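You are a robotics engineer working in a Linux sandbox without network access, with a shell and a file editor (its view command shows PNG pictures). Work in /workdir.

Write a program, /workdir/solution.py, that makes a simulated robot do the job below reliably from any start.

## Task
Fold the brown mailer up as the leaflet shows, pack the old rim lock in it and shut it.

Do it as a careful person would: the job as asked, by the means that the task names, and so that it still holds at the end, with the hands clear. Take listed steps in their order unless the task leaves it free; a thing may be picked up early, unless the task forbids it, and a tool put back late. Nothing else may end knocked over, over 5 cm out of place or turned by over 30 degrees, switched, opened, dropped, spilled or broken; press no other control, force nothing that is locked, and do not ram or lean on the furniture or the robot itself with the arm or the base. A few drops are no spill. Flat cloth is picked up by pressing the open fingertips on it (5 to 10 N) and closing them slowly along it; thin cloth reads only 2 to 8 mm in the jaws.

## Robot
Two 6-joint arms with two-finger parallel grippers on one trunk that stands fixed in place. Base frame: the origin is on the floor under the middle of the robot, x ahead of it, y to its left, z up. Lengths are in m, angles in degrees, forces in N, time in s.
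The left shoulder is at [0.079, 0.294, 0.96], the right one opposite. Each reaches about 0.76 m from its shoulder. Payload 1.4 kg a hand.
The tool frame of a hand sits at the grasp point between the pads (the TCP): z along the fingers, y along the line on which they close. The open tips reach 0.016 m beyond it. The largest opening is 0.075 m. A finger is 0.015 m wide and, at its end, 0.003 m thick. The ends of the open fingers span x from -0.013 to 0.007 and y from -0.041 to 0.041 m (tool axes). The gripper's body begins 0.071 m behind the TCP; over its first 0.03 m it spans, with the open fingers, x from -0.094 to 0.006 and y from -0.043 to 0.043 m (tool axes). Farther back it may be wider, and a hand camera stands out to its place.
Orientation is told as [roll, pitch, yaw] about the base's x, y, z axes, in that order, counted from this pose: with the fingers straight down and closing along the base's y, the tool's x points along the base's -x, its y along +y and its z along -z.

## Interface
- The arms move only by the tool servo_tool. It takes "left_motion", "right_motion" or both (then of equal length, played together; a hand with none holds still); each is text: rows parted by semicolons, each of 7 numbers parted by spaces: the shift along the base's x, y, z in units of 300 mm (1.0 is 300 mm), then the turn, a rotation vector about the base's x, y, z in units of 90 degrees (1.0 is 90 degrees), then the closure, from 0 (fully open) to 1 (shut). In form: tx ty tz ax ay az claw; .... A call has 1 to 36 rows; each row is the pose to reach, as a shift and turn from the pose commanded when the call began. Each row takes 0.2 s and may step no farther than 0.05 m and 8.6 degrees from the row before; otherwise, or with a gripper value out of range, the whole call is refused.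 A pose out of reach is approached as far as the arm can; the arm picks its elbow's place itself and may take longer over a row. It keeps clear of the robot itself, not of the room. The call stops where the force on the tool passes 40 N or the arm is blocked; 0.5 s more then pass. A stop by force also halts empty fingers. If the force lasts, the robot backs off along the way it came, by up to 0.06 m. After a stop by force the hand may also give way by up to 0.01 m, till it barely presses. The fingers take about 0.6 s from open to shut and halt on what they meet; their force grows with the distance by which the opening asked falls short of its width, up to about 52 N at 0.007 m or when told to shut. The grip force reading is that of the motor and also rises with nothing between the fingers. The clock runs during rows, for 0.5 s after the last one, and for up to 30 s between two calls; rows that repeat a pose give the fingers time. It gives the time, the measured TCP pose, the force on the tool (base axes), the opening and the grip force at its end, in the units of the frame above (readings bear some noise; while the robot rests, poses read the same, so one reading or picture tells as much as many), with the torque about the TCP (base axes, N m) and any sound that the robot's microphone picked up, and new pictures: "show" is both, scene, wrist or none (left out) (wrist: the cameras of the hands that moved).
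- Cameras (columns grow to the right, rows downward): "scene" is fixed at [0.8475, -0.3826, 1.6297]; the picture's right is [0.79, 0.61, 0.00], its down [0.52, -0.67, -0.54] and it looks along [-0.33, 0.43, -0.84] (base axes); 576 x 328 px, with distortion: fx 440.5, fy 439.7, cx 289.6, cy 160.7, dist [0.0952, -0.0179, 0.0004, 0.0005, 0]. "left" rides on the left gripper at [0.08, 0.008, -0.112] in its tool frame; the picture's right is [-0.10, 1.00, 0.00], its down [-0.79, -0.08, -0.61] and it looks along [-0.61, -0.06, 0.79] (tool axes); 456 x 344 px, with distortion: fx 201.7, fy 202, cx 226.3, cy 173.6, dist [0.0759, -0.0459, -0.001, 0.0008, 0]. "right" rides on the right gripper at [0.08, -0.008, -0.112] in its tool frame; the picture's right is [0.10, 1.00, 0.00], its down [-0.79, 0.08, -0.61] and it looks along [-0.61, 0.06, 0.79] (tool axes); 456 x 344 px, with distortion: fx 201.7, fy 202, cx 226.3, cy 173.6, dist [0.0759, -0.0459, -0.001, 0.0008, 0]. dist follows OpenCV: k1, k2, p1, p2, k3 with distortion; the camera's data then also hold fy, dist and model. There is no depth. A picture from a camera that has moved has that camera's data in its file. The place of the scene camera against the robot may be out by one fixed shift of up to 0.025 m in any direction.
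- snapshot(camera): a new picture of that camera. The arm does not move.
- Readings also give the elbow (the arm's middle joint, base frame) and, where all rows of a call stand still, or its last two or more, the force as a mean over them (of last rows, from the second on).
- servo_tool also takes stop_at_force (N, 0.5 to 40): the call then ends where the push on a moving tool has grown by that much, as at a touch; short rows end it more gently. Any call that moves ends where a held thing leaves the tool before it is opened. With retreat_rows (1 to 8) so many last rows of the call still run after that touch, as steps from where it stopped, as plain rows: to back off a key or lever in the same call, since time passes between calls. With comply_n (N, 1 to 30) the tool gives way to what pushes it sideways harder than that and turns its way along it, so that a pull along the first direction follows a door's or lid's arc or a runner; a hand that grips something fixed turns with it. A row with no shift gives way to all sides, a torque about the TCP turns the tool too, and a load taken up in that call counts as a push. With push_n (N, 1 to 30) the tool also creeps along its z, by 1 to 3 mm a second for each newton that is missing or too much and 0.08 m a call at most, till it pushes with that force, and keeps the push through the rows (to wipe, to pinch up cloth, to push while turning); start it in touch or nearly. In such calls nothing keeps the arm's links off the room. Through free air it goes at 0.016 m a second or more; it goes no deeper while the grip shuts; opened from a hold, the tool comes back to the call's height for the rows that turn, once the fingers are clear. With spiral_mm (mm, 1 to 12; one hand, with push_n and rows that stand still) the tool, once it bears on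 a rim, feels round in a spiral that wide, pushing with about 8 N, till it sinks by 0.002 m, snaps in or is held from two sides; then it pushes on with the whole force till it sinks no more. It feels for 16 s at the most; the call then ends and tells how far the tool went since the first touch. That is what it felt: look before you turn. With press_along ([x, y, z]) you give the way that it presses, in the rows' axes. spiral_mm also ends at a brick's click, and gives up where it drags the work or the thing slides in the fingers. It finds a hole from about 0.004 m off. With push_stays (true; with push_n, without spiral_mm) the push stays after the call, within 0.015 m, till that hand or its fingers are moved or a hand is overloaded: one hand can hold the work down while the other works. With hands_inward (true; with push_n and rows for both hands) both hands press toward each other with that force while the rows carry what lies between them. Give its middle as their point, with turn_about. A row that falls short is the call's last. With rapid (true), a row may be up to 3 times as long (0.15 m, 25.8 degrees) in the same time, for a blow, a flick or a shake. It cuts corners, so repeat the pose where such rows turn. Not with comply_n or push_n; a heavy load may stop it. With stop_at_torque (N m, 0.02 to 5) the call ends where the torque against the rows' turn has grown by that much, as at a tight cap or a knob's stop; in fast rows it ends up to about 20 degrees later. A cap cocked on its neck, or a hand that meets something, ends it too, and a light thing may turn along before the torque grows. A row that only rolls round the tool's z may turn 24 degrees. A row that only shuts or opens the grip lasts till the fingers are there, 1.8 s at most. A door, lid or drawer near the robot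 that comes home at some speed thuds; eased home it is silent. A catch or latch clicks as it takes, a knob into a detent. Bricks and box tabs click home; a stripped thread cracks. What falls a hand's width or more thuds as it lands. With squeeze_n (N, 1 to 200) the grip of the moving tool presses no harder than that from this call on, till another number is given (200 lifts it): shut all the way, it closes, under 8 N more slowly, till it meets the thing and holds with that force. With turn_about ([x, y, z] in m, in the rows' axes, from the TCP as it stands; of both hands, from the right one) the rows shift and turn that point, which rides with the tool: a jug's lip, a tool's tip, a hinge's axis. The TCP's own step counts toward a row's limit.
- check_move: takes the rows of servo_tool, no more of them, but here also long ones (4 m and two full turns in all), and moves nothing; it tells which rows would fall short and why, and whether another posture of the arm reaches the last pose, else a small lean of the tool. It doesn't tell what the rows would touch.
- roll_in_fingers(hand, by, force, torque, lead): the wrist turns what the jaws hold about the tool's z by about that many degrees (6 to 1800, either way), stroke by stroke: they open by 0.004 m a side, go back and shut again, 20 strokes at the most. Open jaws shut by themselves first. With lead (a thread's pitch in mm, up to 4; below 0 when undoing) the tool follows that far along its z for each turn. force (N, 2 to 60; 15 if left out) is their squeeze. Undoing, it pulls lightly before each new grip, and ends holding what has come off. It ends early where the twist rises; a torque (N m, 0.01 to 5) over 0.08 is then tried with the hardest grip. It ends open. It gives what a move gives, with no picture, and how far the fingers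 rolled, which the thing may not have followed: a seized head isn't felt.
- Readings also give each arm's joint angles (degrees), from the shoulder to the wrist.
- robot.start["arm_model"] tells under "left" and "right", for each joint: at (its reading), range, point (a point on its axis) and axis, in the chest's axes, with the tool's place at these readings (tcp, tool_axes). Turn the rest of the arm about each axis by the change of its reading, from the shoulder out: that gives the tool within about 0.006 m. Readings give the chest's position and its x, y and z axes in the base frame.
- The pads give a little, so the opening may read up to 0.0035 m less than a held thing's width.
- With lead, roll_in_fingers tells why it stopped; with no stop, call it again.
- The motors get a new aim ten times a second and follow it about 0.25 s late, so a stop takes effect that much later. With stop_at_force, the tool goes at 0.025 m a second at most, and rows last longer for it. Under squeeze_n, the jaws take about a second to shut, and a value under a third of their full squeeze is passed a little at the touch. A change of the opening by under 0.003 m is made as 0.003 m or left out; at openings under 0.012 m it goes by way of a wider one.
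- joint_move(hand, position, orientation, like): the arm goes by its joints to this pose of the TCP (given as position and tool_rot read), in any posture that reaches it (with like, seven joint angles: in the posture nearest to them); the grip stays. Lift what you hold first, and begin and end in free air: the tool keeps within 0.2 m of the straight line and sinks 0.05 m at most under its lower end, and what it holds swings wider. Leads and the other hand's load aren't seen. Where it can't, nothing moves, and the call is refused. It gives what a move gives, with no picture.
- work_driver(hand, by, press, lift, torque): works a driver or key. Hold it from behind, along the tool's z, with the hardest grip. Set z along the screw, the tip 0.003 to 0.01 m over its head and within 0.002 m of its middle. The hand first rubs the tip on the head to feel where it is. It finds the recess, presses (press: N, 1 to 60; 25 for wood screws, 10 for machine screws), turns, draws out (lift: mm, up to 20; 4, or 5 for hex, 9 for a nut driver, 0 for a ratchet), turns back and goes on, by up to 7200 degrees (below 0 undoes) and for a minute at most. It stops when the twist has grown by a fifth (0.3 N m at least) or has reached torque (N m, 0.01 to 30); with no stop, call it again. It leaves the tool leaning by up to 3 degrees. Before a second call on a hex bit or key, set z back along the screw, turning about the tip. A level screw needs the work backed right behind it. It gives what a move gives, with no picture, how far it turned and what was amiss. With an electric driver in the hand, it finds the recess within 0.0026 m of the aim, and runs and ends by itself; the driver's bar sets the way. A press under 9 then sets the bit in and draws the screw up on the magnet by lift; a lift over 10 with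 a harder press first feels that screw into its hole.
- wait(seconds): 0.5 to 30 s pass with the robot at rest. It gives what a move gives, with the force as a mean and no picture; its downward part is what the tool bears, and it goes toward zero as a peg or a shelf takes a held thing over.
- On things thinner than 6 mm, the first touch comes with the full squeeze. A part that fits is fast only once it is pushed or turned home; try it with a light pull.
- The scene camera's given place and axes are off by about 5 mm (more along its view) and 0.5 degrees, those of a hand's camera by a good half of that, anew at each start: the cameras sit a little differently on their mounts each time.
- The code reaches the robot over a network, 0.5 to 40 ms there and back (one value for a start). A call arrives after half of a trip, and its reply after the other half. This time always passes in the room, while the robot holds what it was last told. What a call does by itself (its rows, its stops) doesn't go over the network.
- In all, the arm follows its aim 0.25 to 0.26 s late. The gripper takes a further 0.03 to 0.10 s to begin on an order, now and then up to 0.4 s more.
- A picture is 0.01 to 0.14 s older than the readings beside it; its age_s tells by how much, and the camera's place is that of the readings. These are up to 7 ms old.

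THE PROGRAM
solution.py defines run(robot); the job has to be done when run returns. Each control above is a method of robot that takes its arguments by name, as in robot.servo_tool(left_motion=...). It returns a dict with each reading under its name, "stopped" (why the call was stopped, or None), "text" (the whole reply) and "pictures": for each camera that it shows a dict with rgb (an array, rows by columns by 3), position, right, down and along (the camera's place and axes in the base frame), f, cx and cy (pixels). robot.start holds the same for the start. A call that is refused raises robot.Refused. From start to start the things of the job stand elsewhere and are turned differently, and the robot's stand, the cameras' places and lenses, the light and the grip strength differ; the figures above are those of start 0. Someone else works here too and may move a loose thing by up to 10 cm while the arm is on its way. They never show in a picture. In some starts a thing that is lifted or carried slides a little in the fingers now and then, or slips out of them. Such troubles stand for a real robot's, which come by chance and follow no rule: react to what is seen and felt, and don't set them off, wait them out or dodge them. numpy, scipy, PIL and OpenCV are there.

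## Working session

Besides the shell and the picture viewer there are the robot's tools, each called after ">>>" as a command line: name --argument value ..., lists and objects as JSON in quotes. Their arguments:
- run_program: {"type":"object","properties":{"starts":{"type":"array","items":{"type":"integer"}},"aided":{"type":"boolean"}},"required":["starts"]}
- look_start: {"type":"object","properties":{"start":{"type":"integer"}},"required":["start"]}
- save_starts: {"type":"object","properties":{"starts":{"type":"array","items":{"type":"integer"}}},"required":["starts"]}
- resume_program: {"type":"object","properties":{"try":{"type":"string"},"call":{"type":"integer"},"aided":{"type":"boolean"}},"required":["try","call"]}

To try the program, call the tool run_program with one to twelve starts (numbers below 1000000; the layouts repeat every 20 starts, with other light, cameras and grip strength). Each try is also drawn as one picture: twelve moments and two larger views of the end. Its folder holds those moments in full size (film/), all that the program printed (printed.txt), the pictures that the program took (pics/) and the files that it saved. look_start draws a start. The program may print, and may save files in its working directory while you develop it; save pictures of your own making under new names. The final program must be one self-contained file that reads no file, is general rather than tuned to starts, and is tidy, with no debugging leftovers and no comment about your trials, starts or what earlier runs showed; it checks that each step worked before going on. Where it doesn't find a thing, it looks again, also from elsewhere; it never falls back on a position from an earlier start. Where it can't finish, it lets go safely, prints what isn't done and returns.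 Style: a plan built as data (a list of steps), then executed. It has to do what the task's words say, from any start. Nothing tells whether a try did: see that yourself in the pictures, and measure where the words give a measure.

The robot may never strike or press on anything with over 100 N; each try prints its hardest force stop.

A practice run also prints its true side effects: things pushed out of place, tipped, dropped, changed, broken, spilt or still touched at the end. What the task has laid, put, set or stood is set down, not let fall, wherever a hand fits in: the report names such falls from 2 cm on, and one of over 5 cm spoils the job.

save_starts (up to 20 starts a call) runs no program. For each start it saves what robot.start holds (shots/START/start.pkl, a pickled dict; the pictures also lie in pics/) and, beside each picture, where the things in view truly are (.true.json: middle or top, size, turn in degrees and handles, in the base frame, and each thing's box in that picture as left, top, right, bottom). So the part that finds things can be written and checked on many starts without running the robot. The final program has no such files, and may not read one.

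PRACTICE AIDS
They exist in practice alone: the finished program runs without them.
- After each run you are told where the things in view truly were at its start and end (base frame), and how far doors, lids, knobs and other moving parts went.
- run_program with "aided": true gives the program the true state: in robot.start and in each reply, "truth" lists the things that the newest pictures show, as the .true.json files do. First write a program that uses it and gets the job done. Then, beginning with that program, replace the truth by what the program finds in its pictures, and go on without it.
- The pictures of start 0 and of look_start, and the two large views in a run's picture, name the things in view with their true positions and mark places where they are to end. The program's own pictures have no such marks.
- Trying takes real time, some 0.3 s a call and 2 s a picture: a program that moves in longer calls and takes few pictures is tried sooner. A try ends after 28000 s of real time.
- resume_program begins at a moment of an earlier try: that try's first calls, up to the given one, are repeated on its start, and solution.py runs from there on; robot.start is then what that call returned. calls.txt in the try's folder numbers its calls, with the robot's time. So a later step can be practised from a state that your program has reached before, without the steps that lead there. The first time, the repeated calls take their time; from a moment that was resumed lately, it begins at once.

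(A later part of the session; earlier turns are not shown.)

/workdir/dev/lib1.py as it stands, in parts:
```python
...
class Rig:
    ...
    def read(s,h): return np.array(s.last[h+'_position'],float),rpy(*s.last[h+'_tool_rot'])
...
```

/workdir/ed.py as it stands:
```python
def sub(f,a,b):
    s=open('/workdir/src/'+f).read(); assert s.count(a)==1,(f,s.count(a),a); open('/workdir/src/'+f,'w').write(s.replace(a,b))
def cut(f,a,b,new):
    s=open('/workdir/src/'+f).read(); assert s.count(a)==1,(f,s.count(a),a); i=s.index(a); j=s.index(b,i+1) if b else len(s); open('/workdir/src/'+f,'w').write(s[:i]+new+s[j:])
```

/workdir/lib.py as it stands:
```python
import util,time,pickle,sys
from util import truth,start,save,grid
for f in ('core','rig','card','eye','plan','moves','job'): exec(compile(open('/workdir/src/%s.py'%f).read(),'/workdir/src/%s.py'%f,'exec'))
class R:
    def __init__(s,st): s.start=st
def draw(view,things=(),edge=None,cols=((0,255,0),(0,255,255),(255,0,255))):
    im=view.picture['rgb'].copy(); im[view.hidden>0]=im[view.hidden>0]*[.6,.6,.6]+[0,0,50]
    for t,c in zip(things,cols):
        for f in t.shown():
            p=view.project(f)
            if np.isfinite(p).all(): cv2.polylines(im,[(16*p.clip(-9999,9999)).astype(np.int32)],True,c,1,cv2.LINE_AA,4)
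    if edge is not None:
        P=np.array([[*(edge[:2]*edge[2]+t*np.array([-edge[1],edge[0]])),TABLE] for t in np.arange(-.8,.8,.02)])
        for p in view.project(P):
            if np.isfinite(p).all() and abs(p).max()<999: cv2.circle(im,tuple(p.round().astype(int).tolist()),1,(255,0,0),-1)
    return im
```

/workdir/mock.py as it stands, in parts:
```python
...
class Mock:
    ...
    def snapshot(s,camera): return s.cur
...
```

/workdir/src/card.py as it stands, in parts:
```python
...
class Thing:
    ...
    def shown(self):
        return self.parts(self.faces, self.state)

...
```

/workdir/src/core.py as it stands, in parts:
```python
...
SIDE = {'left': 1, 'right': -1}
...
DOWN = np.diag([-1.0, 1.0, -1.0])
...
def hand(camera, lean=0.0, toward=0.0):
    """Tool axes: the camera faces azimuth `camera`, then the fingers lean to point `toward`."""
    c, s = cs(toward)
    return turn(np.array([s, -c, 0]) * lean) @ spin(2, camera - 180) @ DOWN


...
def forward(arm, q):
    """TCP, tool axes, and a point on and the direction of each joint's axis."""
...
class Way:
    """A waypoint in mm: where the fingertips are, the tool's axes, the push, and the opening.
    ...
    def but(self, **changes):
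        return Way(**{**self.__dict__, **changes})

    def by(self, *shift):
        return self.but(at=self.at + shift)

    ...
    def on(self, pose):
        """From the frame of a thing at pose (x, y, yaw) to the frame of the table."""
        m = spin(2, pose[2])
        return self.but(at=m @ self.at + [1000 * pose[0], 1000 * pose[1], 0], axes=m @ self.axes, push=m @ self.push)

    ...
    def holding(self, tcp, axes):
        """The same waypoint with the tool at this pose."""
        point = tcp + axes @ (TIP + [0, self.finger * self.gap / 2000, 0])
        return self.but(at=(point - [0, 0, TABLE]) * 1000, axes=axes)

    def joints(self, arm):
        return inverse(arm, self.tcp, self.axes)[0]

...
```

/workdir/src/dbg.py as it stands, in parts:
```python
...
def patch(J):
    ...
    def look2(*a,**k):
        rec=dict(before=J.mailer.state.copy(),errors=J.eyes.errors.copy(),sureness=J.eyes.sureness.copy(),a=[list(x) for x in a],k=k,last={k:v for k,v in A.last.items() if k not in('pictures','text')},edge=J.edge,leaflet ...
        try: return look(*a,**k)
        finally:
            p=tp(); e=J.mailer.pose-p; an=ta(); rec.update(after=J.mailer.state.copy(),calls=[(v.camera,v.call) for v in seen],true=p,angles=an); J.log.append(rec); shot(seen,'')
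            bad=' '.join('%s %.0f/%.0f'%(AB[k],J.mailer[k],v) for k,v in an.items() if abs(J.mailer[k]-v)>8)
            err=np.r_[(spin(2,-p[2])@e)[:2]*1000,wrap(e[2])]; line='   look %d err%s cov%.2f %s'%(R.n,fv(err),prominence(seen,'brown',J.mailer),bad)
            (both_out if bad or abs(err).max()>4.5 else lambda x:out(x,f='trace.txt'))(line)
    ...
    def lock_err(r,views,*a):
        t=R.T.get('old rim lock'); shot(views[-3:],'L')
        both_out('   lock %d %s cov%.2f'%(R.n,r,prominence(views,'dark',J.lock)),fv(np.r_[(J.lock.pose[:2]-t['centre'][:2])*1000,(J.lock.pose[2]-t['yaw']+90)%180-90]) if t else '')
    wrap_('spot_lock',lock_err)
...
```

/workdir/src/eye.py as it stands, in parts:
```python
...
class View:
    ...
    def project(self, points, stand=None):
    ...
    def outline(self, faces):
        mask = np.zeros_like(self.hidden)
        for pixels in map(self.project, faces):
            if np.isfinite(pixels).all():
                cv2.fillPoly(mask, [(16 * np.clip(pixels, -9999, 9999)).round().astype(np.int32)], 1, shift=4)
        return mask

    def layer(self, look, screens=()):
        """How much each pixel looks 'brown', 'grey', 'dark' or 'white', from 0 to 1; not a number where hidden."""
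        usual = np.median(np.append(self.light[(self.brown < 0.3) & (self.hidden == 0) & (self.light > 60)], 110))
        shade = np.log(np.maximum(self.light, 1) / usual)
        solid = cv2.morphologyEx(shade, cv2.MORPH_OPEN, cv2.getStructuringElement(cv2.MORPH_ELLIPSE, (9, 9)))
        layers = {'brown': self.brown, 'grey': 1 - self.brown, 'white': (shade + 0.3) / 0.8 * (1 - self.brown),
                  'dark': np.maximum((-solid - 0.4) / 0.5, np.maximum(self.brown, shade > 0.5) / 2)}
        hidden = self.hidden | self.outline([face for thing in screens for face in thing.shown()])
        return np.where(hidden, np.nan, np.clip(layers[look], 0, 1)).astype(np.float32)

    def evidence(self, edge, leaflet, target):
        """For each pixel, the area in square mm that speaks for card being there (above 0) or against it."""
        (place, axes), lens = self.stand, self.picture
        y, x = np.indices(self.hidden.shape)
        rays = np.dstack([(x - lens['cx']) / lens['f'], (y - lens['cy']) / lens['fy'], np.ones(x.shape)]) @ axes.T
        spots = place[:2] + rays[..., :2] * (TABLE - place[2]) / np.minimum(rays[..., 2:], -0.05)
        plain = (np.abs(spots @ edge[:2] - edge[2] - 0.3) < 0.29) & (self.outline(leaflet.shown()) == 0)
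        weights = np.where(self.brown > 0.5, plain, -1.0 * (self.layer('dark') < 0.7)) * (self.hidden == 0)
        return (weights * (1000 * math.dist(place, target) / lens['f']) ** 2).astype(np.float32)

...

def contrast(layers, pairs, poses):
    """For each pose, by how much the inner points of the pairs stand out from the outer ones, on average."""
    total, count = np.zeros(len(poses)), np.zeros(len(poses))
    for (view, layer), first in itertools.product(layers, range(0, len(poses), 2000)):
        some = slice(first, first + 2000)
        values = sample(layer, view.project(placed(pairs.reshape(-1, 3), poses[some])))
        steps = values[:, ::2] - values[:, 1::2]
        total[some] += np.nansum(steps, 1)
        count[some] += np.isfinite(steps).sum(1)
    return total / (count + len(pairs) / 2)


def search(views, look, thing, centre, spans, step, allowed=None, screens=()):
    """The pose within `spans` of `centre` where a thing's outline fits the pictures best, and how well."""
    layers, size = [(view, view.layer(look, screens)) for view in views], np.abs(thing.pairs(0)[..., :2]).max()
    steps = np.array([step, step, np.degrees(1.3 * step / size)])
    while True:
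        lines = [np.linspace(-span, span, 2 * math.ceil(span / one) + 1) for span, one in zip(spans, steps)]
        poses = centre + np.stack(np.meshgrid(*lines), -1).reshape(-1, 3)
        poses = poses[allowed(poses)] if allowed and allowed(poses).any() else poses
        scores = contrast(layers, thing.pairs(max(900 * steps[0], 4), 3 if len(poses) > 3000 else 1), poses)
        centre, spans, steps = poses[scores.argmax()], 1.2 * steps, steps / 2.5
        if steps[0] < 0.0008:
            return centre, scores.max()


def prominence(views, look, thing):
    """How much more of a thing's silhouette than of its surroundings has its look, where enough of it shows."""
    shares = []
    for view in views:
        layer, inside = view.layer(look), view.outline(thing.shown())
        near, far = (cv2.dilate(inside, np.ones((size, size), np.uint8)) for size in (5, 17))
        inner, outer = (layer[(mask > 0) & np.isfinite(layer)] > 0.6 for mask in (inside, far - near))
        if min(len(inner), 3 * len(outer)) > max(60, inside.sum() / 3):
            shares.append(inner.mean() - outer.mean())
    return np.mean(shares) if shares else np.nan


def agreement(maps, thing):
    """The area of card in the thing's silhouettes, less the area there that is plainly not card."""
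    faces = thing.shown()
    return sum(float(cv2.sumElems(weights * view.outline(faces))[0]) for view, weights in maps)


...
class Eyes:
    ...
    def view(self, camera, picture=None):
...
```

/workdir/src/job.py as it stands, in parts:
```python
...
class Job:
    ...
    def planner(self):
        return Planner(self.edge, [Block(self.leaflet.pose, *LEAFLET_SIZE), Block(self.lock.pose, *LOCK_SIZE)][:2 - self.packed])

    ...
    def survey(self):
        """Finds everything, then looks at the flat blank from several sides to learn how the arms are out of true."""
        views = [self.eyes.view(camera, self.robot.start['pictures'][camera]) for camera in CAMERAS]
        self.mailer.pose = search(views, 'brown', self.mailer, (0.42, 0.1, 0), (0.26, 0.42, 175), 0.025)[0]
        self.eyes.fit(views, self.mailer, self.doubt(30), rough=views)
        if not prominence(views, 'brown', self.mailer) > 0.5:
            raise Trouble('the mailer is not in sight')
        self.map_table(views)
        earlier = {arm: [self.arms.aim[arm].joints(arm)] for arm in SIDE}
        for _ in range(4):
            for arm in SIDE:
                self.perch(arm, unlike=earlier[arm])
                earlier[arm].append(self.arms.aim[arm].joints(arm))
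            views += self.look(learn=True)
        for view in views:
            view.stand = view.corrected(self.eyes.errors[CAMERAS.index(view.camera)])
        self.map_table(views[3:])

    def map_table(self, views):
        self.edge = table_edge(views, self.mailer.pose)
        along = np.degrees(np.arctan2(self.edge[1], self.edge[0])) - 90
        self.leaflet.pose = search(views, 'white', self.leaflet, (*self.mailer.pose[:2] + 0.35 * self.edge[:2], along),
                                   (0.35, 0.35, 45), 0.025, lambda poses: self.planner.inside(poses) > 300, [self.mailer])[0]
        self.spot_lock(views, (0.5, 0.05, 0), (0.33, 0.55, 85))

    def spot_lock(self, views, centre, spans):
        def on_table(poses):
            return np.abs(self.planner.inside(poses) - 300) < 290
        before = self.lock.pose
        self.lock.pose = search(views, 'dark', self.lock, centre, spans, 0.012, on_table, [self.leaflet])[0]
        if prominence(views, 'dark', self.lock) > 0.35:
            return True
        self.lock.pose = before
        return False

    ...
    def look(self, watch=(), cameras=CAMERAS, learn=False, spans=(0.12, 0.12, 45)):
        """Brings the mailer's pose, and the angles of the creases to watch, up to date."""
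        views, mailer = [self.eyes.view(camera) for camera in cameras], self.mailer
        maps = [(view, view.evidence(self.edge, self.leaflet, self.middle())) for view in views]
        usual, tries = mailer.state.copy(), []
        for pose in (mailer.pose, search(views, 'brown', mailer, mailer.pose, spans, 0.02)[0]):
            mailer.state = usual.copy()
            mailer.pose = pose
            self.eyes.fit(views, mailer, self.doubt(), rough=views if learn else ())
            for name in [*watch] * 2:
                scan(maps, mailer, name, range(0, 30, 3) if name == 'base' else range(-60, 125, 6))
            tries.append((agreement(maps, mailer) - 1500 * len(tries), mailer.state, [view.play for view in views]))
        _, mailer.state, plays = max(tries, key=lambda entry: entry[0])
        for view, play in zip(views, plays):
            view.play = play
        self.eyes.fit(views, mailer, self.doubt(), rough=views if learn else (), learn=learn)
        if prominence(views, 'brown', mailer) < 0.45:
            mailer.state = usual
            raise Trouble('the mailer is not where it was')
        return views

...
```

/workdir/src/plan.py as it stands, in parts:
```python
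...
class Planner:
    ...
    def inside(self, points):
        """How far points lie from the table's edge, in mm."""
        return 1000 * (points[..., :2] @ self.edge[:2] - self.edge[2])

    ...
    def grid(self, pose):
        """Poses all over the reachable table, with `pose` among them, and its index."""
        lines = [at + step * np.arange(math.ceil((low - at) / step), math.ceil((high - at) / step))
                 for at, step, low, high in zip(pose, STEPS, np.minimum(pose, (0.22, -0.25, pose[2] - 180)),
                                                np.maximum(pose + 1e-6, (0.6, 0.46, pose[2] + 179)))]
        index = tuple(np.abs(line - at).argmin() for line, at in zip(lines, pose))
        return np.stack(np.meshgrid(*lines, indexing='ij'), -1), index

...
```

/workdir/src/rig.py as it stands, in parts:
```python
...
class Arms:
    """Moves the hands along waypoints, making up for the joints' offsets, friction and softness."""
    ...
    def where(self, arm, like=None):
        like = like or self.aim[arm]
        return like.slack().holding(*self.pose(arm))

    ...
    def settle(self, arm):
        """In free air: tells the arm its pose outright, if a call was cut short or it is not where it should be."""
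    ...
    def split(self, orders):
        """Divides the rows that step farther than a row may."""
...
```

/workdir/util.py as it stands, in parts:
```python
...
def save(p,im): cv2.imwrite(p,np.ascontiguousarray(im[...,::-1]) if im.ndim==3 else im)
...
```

View /workdir/v/a.png

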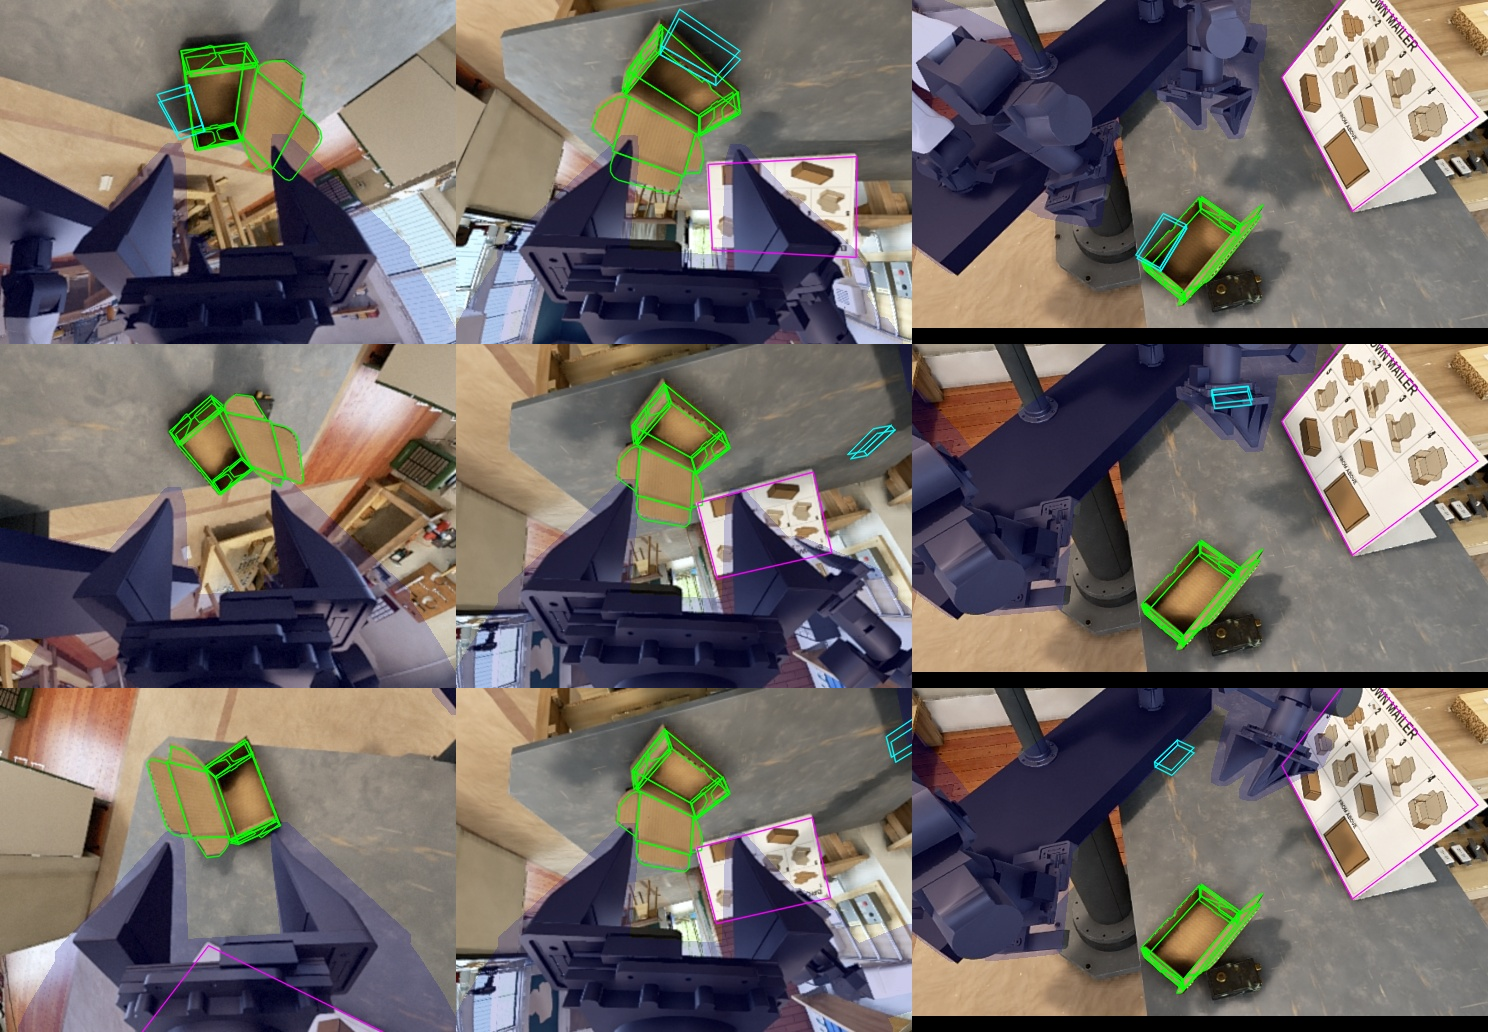

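```bash
cd /workdir; ls runs/063_start3/pics | head -5; ls runs/063_start3/pics | wc -l; cat runs/063_start3/pics/$(ls runs/063_start3/pics | grep json | head -1) | head -c 600; cat > off.py <<'E'
from lib import *
import glob,json
from PIL import Image
class Run:
    def __init__(s,d):
        s.d=glob.glob('/workdir/runs/'+d+'*')[0]; s.L=pickle.load(open(s.d+'/log.pkl','rb')); s.st=pickle.load(open(sorted(glob.glob(s.d+'/m*.pkl'))[0],'rb'))['start']
        s.J=Job(R(s.st))
    def pic(s,cam,call):
        f=s.d+'/pics/%03d_%s'%(call,cam); p=dict(s.st['pictures'][cam]); j=json.load(open(f+'.json')); p.update({k:j[k] for k in('position','right','down','along') if k in j}); p['rgb']=np.array(Image.open(f+'.png').convert('RGB')); return p
    def at(s,rec,state='after'):
        J=s.J; J.arms.last=rec['last']; J.eyes.errors=rec['errors']; J.eyes.sureness=rec['sureness']; J.arms.offset.update(zip(SIDE,rec['errors'][:2,:6])); J.edge=rec['edge']
        J.mailer.state=rec[state].copy(); J.lock.state=rec['lock'].copy(); J.leaflet.state=rec['leaflet'].copy()
        return [J.eyes.view(c,s.pic(c,n)) for c,n in rec['calls']]
E
cat > u4.py <<'E'
from off import *
ims=[]
for name,idx in (('063_start3',(6,14,24,34)),('063_start9',(5,12,22,34))):
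    r=Run(name); print(len(r.L))
    for k in idx:
        V=r.at(r.L[k]); row=[]
        for v in V:
            sh=np.log(np.maximum(v.light,1)+8); op=cv2.morphologyEx(sh,cv2.MORPH_OPEN,cv2.getStructuringElement(cv2.MORPH_ELLIPSE,(11,11)))
            p=v.project(np.array([*r.L[4]['lock'][:2]/1000,.76]))
            if not np.isfinite(p).all() or not(0<p[0]<v.light.shape[1] and 0<p[1]<v.light.shape[0]) or v.hidden[int(p[1]),int(p[0])]: continue
            c=lambda im:cv2.resize(cv2.getRectSubPix(im,(120,90),tuple(map(float,p))),None,fx=1.6,fy=1.6,interpolation=cv2.INTER_CUBIC)
            ims.append(np.hstack([c(v.picture['rgb']),c(np.dstack([np.clip((sh-op)*255,0,255)]*3).astype(np.uint8))]))
save('v/a.png',grid(ims[:16],4))
E
python u4.py
```

```text
000_left.json
000_left.png
000_right.json
000_right.png
000_scene.json
324
{"position": [0.1784, 0.0982, 1.114], "right": [0.0992, 0.995, -0.0031], "down": [0.7842, -0.0762, 0.6158], "along": [0.6125, -0.0636, -0.7879], "f": 201.7, "cx": 226.3, "cy": 173.6, "fy": 202.0, "dist": [0.0759, -0.0459, -0.001, 0.0008, 0], "model": "radial", "age_s": 0.038}48Traceback (most recent call last):
  File "/workdir/u4.py", line 6, in <module>
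    V=r.at(r.L[k]); row=[]
  File "/workdir/off.py", line 13, in at
    return [J.eyes.view(c,s.pic(c,n)) for c,n in rec['calls']]
                          ~~~~~^^^^^
  File "/workdir/off.py", line 9, in pic
    f=s.d+'/pics/%03d_%s'%(call,cam); p=dict(s.st['pictures'][cam]); j=json.load(open(f+'.json')); p.update({k:j[k] for k in('position','right','down','along') if k in j}); p['rgb']=np.array(Image.open(f+'.png').convert('RGB')); return p
                                                                                 ~~~~^^^^^^^^^^^
FileNotFoundError: [Errno 2] No such file or directory: '/workdir/runs/063_start3/pics/045_left.json'
```

View /workdir/v/a.png

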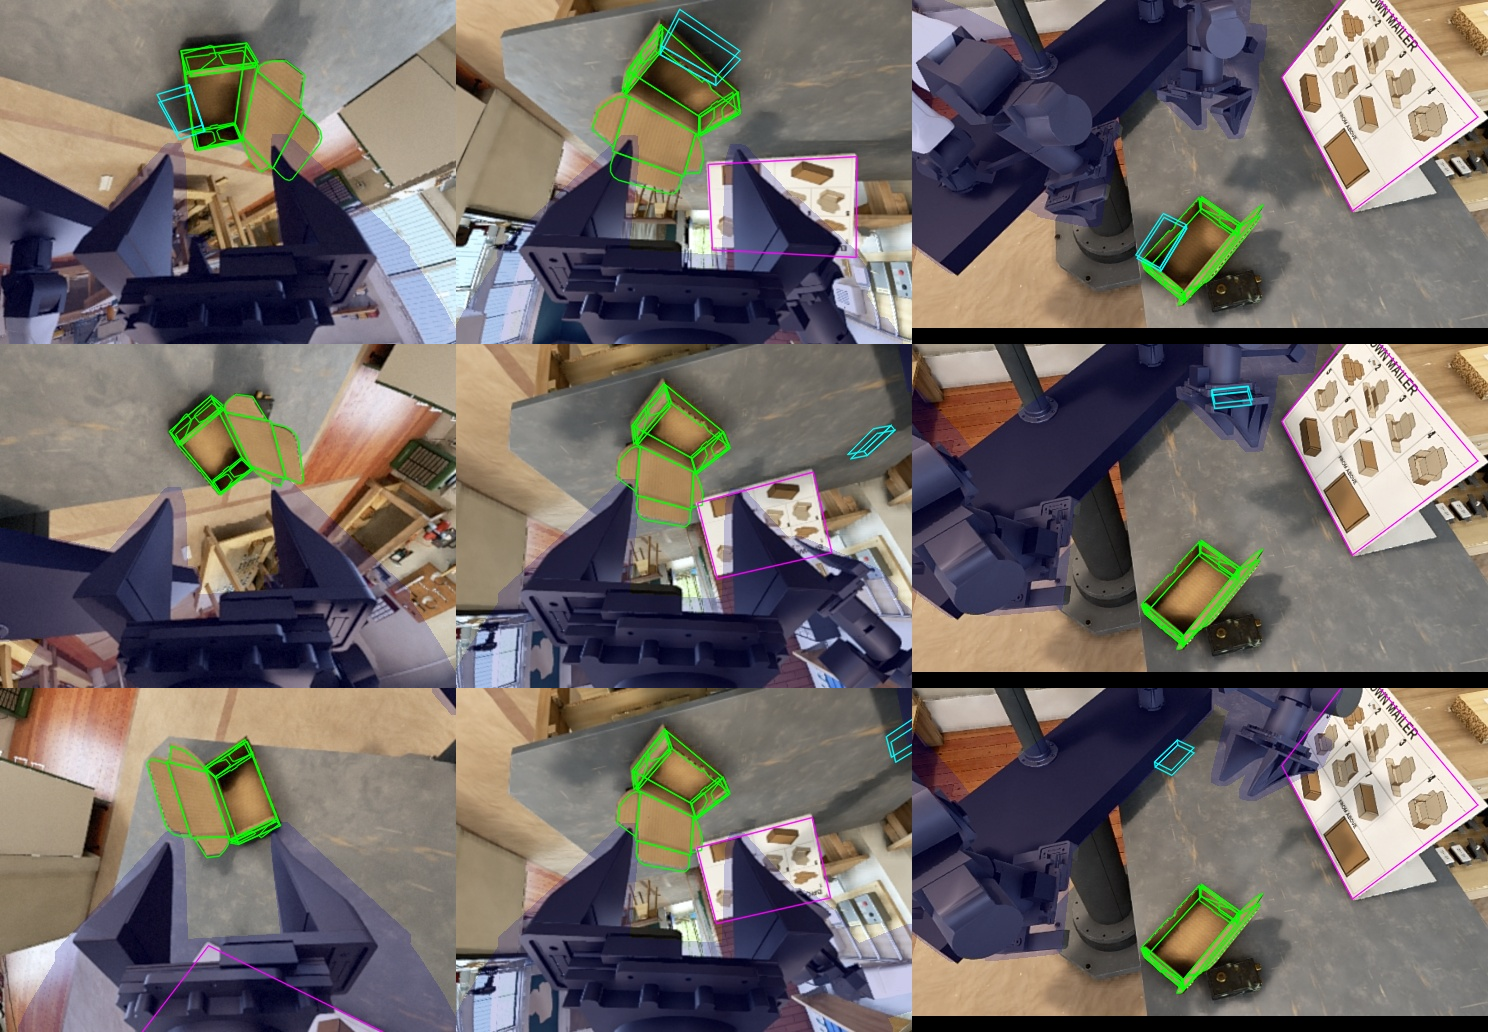

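```bash
cd /workdir; ls runs/063_start3/pics | grep png | sed -n '1,24p;160,162p' | tr '\n' ' '; grep -c snapshot runs/063_start3/calls.txt
```

```text
000_left.png 000_right.png 000_scene.png 005_left.png 006_right.png 007_scene.png 011_left.png 012_right.png 013_scene.png 018_left.png 019_right.png 020_scene.png 025_left.png 026_right.png 027_scene.png 031_left.png 032_right.png 033_scene.png 038_left.png 039_right.png 040_scene.png 057_left.png 058_right.png 059_scene.png 440_right.png 441_scene.png 444_left.png 159
```

```bash
cd /workdir; python - <<'E'
s=open('off.py').read()
s=s.replace("        s.J=Job(R(s.st))\n","""        s.J=Job(R(s.st)); calls=[int(l.split()[0]) for l in open(s.d+'/calls.txt') if 'snapshot' in l]
        s.f=dict(zip(calls,sorted([f[:-4] for f in glob.glob(s.d+'/pics/*.png') if '/000_' not in f],key=lambda f:int(f.split('/')[-1].split('_')[0]))))
""").replace("f=s.d+'/pics/%03d_%s'%(call,cam);","f=s.f[call]; assert f.endswith(cam),(f,cam,call);")
open('off.py','w').write(s)
E
python u4.py && echo ok
```

```text
48
44
ok
```

View /workdir/v/a.png

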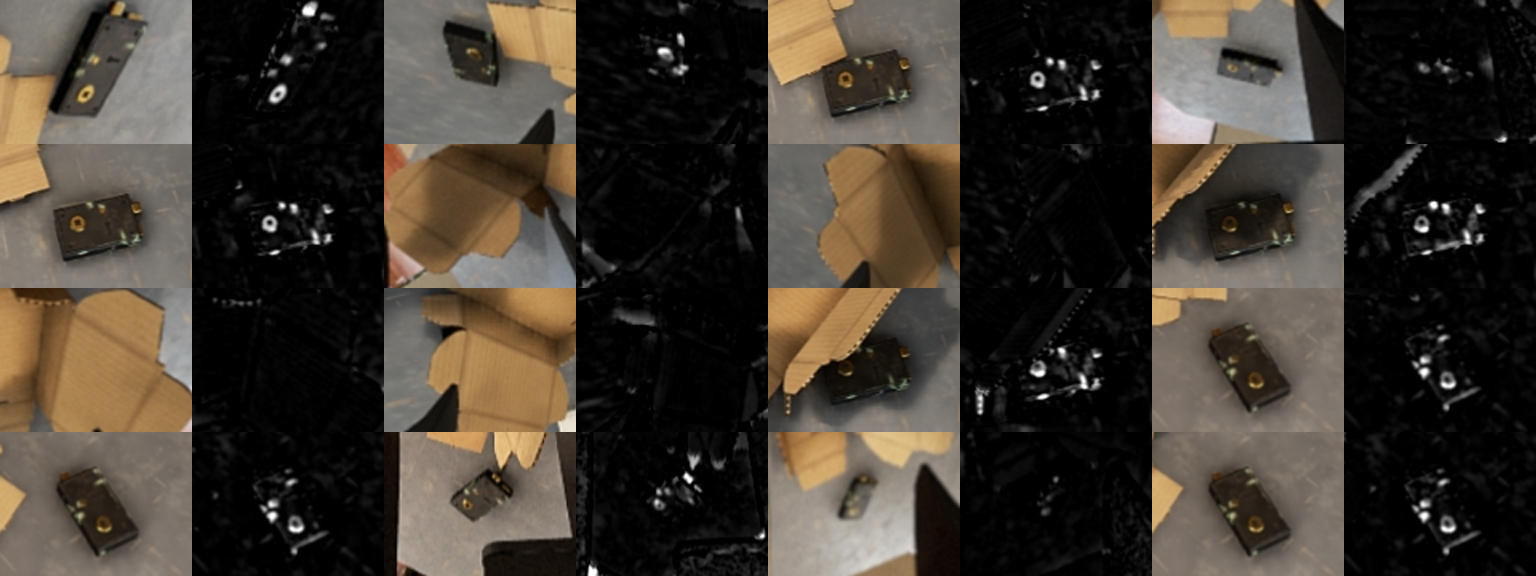

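```bash
cd /workdir; python - <<'E'
from ed import *
cut('eye.py','    def layer(','    def evidence','''    def layer(self, look, screens=()):
        """How much each pixel looks 'brown', 'grey', 'white' or like 'iron', from 0 to 1; not a number where hidden.

        The lock's iron is told from a shadow by the bright specks on it."""
        hidden = self.hidden | cv2.dilate(self.outline(screens), np.ones((7, 7), np.uint8))
        layer = {'brown': self.brown, 'grey': 1 - self.brown, 'white': (self.shade() + 0.3) / 0.8 * (1 - self.brown)}.get(look)
        if look == 'iron':
            solid = cv2.morphologyEx(self.shade(), cv2.MORPH_OPEN, cv2.getStructuringElement(cv2.MORPH_ELLIPSE, (11, 11)))
            specks = np.clip(self.shade() - solid - 0.3, 0, 0.4) * (solid < -0.4) * (hidden == 0)
            layer = -solid / 1.7 * np.minimum(200 * cv2.GaussianBlur(specks, (0, 0), 11), 1)
        return np.where(hidden, np.nan, np.clip(layer, 0, 1)).astype(np.float32)

    def shade(self):
        """The logarithm of each pixel's brightness against that of the table."""
        usual = np.median(np.append(self.light[(self.brown < 0.3) & (self.hidden == 0) & (self.light > 60)], 110))
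        return np.log((self.light + 5) / (usual + 5)).astype(np.float32)

''')
sub('eye.py',"-1.0 * (self.layer('dark') < 0.7))","-1.0 * (self.shade() > -0.7))")
sub('eye.py',"steps = values[:, ::2] - values[:, 1::2]","steps = np.clip(values[:, ::2] - values[:, 1::2], -most, most) / most")
sub('eye.py',"def contrast(layers, pairs, poses):","def contrast(layers, pairs, poses, most=1.0):")
sub('eye.py',"3 if len(poses) > 3000 else 1), poses)","3 if len(poses) > 3000 else 1), poses,\n                          0.3 if look == 'iron' else 1)")
cut('eye.py','def prominence(','def agreement','''def cover(views, look, thing, screens=()):
    """For each picture that shows enough of a thing, how much its silhouette has its look."""
    values = [view.layer(look, screens)[view.outline(thing.shown()) > 0] for view in views]
    return [np.nanmean(some) for some in values if np.isfinite(some).sum() > max(60, len(some) / 3)]


''')
sub('job.py',"> 300, [self.mailer])[0]","> 300,\n                                   self.mailer.shown())[0]")
cut('job.py','        before = self.lock.pose\n        self.lock.pose = search','        self.lock.pose = before\n','''        before, screens = self.lock.pose, self.leaflet.shown() + self.mailer.shown()[1:]
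        self.lock.pose = search(views, 'iron', self.lock, centre, spans, 0.012, on_table, screens)[0]
        if max(cover(views, 'iron', self.lock, screens), default=0) > 0.35:
            return True
''')
sub('job.py',"if not prominence(views, 'brown', self.mailer) > 0.5:","if max(cover(views, 'brown', self.mailer), default=0) < 0.8:")
sub('job.py',"if prominence(views, 'brown', mailer) < 0.45:","if np.median(cover(views, 'brown', mailer) or [1]) < 0.65:")
sub('dbg.py',"prominence(seen,'brown',J.mailer)","np.median(cover(seen,'brown',J.mailer) or [1])")
sub('dbg.py',"prominence(views,'dark',J.lock)","max(cover(views,'iron',J.lock,J.leaflet.shown()+J.mailer.shown()[1:]),default=0)")
E
cat > u5.py <<'E'
from off import *
for name,tr in (('063_start3',((588,-172,35),(597,-176,45))),('063_start9',((599,306,164),(603,307,163)))):
    r=Run(name); J=r.J
    for k in range(4,len(r.L),3):
        V=r.at(r.L[k]); sc=J.leaflet.shown()+J.mailer.shown()[1:]; on=lambda P:np.abs(J.planner.inside(P)-300)<290; t=time.time()
        J.lock.pose=(0,0,0); T=np.array(tr[0])/[1000,1000,1]; J.lock.pose=T; vis=np.round(cover(V,'iron',J.lock,sc),2)
        J.lock.pose,s=search(V,'iron',J.lock,(.5,.05,0),(.33,.55,85),.012,on,sc); c=np.round(cover(V,'iron',J.lock,sc),2); p=J.lock.pose
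        e=min([np.r_[J.lock.state[:2]-x[:2],(p[2]-x[2]+90)%180-90] for x in tr],key=np.linalg.norm).round()
        J.lock.pose,s2=search(V,'iron',J.lock,(.5,.05,0),(.33,.55,85),.012,lambda P:on(P)&(np.linalg.norm(P[:,:2]-T[:2],axis=1)>.11),sc); c2=np.round(cover(V,'iron',J.lock,sc),2)
        print(name[-1],r.L[k]['calls'][-1][1],vis,'found',e,'%.2f'%s,c,'| false %.2f'%s2,c2,J.lock.state[:2].round(),flush=True)
E
python u5.py 2>&1 | tail -32
```

```text
3 25 [0.04 0.48 0.63] found [-0. -2.  1.] 0.30 [0.04 0.49 0.62] | false 0.10 [0.05 0.16] [204.  29.]
3 51 [0.54 0.43] found [-3. -3.  1.] 0.35 [0.54 0.46] | false 0.09 [] [250. -57.]
3 72 [0.43] found [-1. -5.  1.] 0.31 [0.45] | false 0.08 [0.04] [203. -15.]
3 95 [0.41] found [-2. -5.  1.] 0.39 [0.45] | false 0.13 [0.45] [161.  46.]
3 122 [0.37 0.39] found [-2. -5.  1.] 0.40 [0.38 0.44] | false 0.20 [0.52] [ 767. -394.]
3 151 [0.59] found [-9.  1. 14.] 0.27 [0.59] | false 0.05 [0.31] [162. 475.]
3 179 [0.66] found [-1. -4.  1.] 0.29 [0.61] | false 0.11 [0.35] [191. 420.]
3 198 [0.73] found [-1. -4. -0.] 0.32 [0.68] | false 0.13 [0.14] [161.  70.]
3 225 [0.83] found [-8. -1. 10.] 0.32 [0.82] | false 0.09 [0.   0.15 0.42] [296. -86.]
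3 247 [0.87] found [-5. -4.  9.] 0.37 [0.86] | false 0.05 [0.  0.2 0. ] [274. -87.]
3 275 [0.87] found [-5. -8.  3.] 0.37 [0.85] | false 0.15 [0.   0.53] [150.  51.]
3 303 [0.86] found [-3. -6. 10.] 0.37 [0.84] | false 0.18 [0.43] [150.  53.]
3 333 [0.85] found [-6. -2.  9.] 0.32 [0.84] | false 0.16 [0.   0.55] [150.  53.]
3 363 [0.85] found [-4. -4.  6.] 0.32 [0.83] | false 0.23 [0.48] [ 732. -516.]
3 394 [0.85] found [-4. -4.  6.] 0.32 [0.84] | false 0.15 [0.   0.   0.52] [150.  53.]
9 25 [0.52 0.51] found [ 5. -6.  0.] 0.43 [0.54 0.55] | false 0.11 [0.05] [697. 136.]
9 49 [0.54 0.43 0.51] found [ 6. -8.  3.] 0.37 [0.55 0.47 0.56] | false 0.03 [] [475. 355.]
9 78 [0.31 0.54] found [-52. -17.  38.] 0.22 [0.48 0.53] | false 0.02 [0.   0.09] [397. 441.]
9 106 [0.23 0.51] found [ 8. -8.  3.] 0.32 [0.25 0.55] | false 0.14 [0.45] [732. 138.]
9 126 [0.34 0.51] found [ 8. -8.  3.] 0.33 [0.38 0.55] | false 0.08 [] [519. 227.]
9 153 [0.32 0.5 ] found [ 8. -8.  3.] 0.35 [0.31 0.54] | false 0.16 [0.77 0.  ] [798. 620.]
9 179 [0.2  0.02 0.5 ] found [ 6. -9.  5.] 0.22 [0.2  0.02 0.54] | false 0.16 [0.46] [850. 129.]
9 198 [0.5] found [ 8. -8.  3.] 0.41 [0.53] | false 0.04 [0.   0.09] [347. 162.]
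9 220 [0.57] found [ 8. -9.  2.] 0.37 [0.57] | false 0.08 [0.   0.27] [837. 137.]
9 245 [0.66] found [ 8. -8.  3.] 0.30 [0.63] | false 0.05 [0.11 0.07] [150. 295.]
9 273 [0.74] found [ 8. -9.  2.] 0.34 [0.7] | false 0.03 [0.   0.14] [399. 127.]
9 291 [0.77] found [ 8. -8.  3.] 0.32 [0.72] | false 0.00 [] [566. 198.]
9 315 [0.5] found [ 6. -6.  3.] 0.35 [0.54] | false 0.01 [0.   0.01 0.09] [150. 250.]
9 332 [0.44 0.53] found [ 4. -6.  3.] 0.34 [0.42 0.56] | false 0.06 [] [424. 127.]
```

```bash
cd /workdir; python - <<'E'
from ed import *
cut('job.py','        def on_table(poses):','        self.lock.pose = before\n','''        def on_table(poses):
            return (np.abs(self.planner.inside(poses) - 300) < 290) & (poses[:, 0] > 0.2)
        before, screens = self.lock.pose, self.leaflet.shown() + self.mailer.shown()[1:]
        self.lock.pose, score = search(views, 'iron', self.lock, centre, spans, 0.012, on_table, screens)
        if score > 0.18 and max(cover(views, 'iron', self.lock, screens), default=0) > 0.3:
            return True
''')
E
cat src/core.py src/rig.py > solution.py; cat >> solution.py <<'E'
def run(robot):
    A=Arms(robot); h='right'
    def tp():
        m=[t for t in robot.snapshot(camera='scene')['truth'] if t['name']=='brown mailer'][0]; return np.array([m['centre'][0]*1000,m['centre'][1]*1000,m['yaw']])
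    def go(h,w):
        a,b=A.aim[h].joints(h),w.joints(h)
        A.go({h:[w.holding(*forward(h,a+(b-a)*t)[:2]) for t in np.linspace(0,1,9)[1:]]},step=45,swing=8)
    go('left',Way((300,400,220),DOWN)); k=1
    T=[('v7',hand(225),0,7,15),('v7',hand(225),0,7,15),('fast',hand(225),0,7,48),('fast',hand(225),0,7,48),('slow',hand(225),0,7,4),('n3',hand(225),0,3,15),('n14',hand(225),0,14,15),('n14',hand(225),0,14,15),('n25',hand(225),0,25,15),
       ('open',hand(225),50,10,15),('open',hand(225),50,10,15),('sw15',hand(225,15,45),0,7,15),('sw15',hand(225,15,45),0,7,15),('sw35',hand(225,35,45),0,7,15),('sw35',hand(225,35,45),0,7,15),('sw-15',hand(225,-15,45),0,7,15),
       ('bl25',hand(225,25,135),0,7,15),('bl25',hand(225,25,135),0,7,15),('x bl25',hand(135,25,45),0,7,15),('x bl25',hand(135,25,45),0,7,15),('x v',hand(135),0,7,15),('x v',hand(135),0,7,15)]
    for name,ax,gap,N,step in T:
        p=tp(); d=np.array([1,1,0])*.7071*(1 if p[0]+p[1]<370 else -1); w=Way((p[0],p[1],3),ax,gap=gap)
        try:
            go(h,w.by(0,0,50)); A.go({h:[w.by(0,0,10),w,w.but(push=(0,0,-N))]},step=12); a=A.where(h).at; f0=np.array(A.last[h+'_wrist_force']); p0=tp()
            F=d*.6*N+[0,0,-N]; A.go({h:[w.but(push=F),w.but(push=F).by(*d*60)]},step=step); b=A.where(h).at; f1=np.array(A.last[h+'_wrist_force']); p1=tp()
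            print(name,'dir',np.sign(d[0]),'hand %.0f box %.0f side %.0f/%.0f yaw %.0f z %.1f %.1f'%((b-a)@d,(p1-p0)[:2]@d[:2],np.cross(d,b-a)[2],np.cross(d,p1-p0)[2],p1[2]-p0[2],a[2],b[2]),'F %.1f %.1f'%(f1@d,f1[2]))
            A.go({h:[A.where(h),A.where(h).by(0,0,50)]})
        except Trouble as e: print(name,e); A.settle(h)
E
```

```text
(no output)
```

>>> run_program --starts '[3]' --aided true

```text
start 3: the program ran to its end; ended at 177 s after 153 calls; force stops 2, the hardest at 40 N; side effects: none; picture: runs/064_start3/film.png
truly, at the start (base frame, m): brown mailer middle [0.392, -0.008, 0.741], turned -16.0 degrees; old rim lock middle [0.588, -0.172, 0.75], turned 35.0 degrees; brown mailer inside top [0.393, -0.004, 0.743], turned -16.0 degrees; brown mailer front wall middle [0.373, -0.078, 0.741], turned to 0.0 degrees (shut 90.0, open 0.0); brown mailer left back ear middle [0.31, 0.09, 0.741], turned to 0.0 degrees (shut 90.0, open 0.0); brown mailer left inner wall middle [0.232, 0.037, 0.741], turned to 0.0 degrees (shut 90.0, open 0.0); brown mailer left wall top middle [0.258, 0.03, 0.741], turned to -0.0 degrees (shut 90.0, open 0.0); brown mailer left outer wall middle [0.284, 0.023, 0.741], turned to -0.0 degrees (shut 90.0, open 0.0); brown mailer left front ear middle [0.271, -0.048, 0.741], turned to -0.0 degrees (shut 90.0, open 0.0); brown mailer right front ear middle [0.475, -0.106, 0.741], turned to -0.0 degrees (shut 90.0, open 0.0); brown mailer left lid wing middle [0.341, 0.159, 0.741], turned to 0.0 degrees (shut 90.0, open 0.0); brown mailer back wall middle [0.412, 0.063, 0.741], turned to -0.0 degrees (shut 90.0, open 0.0); brown mailer lid middle [0.432, 0.132, 0.741], turned to -0.0 degrees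 (shut 90.0, open 0.0); brown mailer right outer wall middle [0.501, -0.038, 0.741], turned to -0.0 degrees (shut 90.0, open 0.0); brown mailer right wall top middle [0.527, -0.045, 0.741], turned to 0.0 degrees (shut 90.0, open 0.0); brown mailer tuck flap middle [0.45, 0.198, 0.741], turned to -0.0 degrees (shut 90.0, open 0.0)
truly, at the end (base frame, m): brown mailer middle [0.404, -0.008, 0.742], turned -10.0 degrees; old rim lock middle [0.588, -0.172, 0.75], turned 35.0 degrees; brown mailer inside top [0.404, -0.004, 0.743], turned -10.0 degrees; brown mailer back wall middle [0.416, 0.065, 0.742], turned to 0.0 degrees (shut 90.0, open 0.0); brown mailer front wall middle [0.391, -0.08, 0.742], turned to 0.1 degrees (shut 90.0, open 0.0); brown mailer right outer wall middle [0.515, -0.027, 0.742], turned to 0.0 degrees (shut 90.0, open 0.0); brown mailer right back ear middle [0.521, 0.045, 0.742], turned to 0.1 degrees (shut 90.0, open 0.0); brown mailer right front ear middle [0.496, -0.097, 0.742], turned to 0.1 degrees (shut 90.0, open 0.0); brown mailer right wall top middle [0.541, -0.032, 0.742], turned to 0.0 degrees (shut 90.0, open 0.0); brown mailer left outer wall middle [0.293, 0.011, 0.742], turned to 0.0 degrees (shut 90.0, open 0.0); brown mailer lid middle [0.429, 0.135, 0.742], turned to -0.0 degrees (shut 90.0, open 0.0); brown mailer left back ear middle [0.312, 0.081, 0.742], turned to 0.1 degrees (shut 90.0, open 0.0); brown mailer left front ear middle [0.287, -0.061, 0.742], turned to 0.1 degrees (shut 90.0, open 0.0); brown mailer right inner wall middle [0.568, -0.037, 0.742], turned to 0.0 degrees (shut 90.0, open 0.0); brown mailer right lid wing middle [0.522, 0.12, 0.742], turned to 0.0 degrees (shut 90.0, open 0.0); brown mailer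 left wall top middle [0.266, 0.016, 0.742], turned to -0.0 degrees (shut 90.0, open 0.0)
truly, parts that move: brown mailer front wall turns from 90 (shut) to 0 (open) degrees: 0 at the start, 0 to 0.1 on the way, 0.1 at the end; brown mailer left back ear turns from 90 (shut) to 0 (open) degrees: 0 at the start, 0 to 0.1 on the way, 0.1 at the end; brown mailer left inner wall turns from 90 (shut) to 0 (open) degrees: 0 at the start, 0 to 0 on the way, -0 at the end; brown mailer left wall top turns from 90 (shut) to 0 (open) degrees: -0 at the start, -0 to -0 on the way, -0 at the end; brown mailer left outer wall turns from 90 (shut) to 0 (open) degrees: -0 at the start, -0 to 0.1 on the way, 0 at the end; brown mailer left front ear turns from 90 (shut) to 0 (open) degrees: -0 at the start, -0 to 0.1 on the way, 0.1 at the end; brown mailer right front ear turns from 90 (shut) to 0 (open) degrees: -0 at the start, -0 to 0.1 on the way, 0.1 at the end; brown mailer left lid wing turns from 90 (shut) to 0 (open) degrees: 0 at the start, 0 to 0.1 on the way, 0.1 at the end
v7 dir -1.0 hand 68 box 49 side 1/1 yaw -2 z 4.2 4.3 F -7.2 4.7
v7 dir 1.0 hand 66 box 49 side -0/-2 yaw 2 z 3.6 4.6 F -13.4 7.6
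fast dir -1.0 hand 64 box 41 side 1/1 yaw -1 z 4.0 4.2 F -8.1 5.0
fast dir 1.0 hand 71 box 48 side -1/-1 yaw 2 z 3.6 5.2 F -1.2 6.0
slow dir -1.0 hand 65 box 49 side 1/1 yaw -1 z 4.1 4.3 F -7.2 5.6
n3 dir 1.0 hand 62 box 32 side -2/-2 yaw 2 z 4.2 4.8 F -12.7 5.5
n14 dir 1.0 hand 86 box 70 side -2/-4 yaw 2 z 2.5 5.4 F -8.8 14.4
n14 dir -1.0 hand 71 box 57 side 1/1 yaw -1 z 3.4 3.9 F -9.8 13.7
n25 stopped in row 7 (right hand): the force on the tool passed its limit at 40 N (the readings are from after the stop); the commanded pose is now the measured one
open dir 1.0 hand 67 box 51 side 3/0 yaw 2 z 4.0 4.7 F -13.2 11.4
open dir 1.0 hand 72 box 62 side 1/1 yaw 0 z 4.1 5.5 F -12.1 11.0
sw15 dir -1.0 hand 60 box 41 side -1/0 yaw -1 z 5.3 4.6 F -6.2 6.1
sw15 dir 1.0 hand 68 box 48 side -1/-3 yaw 2 z 4.5 6.2 F -10.4 8.7
sw35 dir -1.0 hand 57 box 43 side 0/2 yaw -1 z 5.9 4.9 F -4.9 6.1
sw35 dir -1.0 hand 59 box 43 side -0/1 yaw -2 z 5.7 4.7 F -5.7 6.0
sw-15 stopped in row 6 (right hand): the force on the tool passed its limit at 40 N (the readings are from after the stop); the commanded pose is now the measured one
bl25 dir -1.0 hand 63 box 50 side 3/-1 yaw -2 z 6.1 6.3 F -6.3 6.3
bl25 dir 1.0 hand 62 box 49 side -1/0 yaw 2 z 5.7 6.5 F -10.7 12.8
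x bl25 dir 1.0 hand 70 box 55 side -6/-1 yaw 3 z 4.5 6.4 F -7.8 7.6
x bl25 dir -1.0 hand 58 box 42 side -2/-2 yaw 0 z 4.8 4.0 F -4.7 8.2
x v dir -1.0 hand 64 box 42 side 3/-1 yaw -2 z 4.3 4.2 F -6.0 7.1
x v dir 1.0 hand 68 box 43 side -0/-1 yaw 2 z 4.2 4.9 F -10.5 8.5
```

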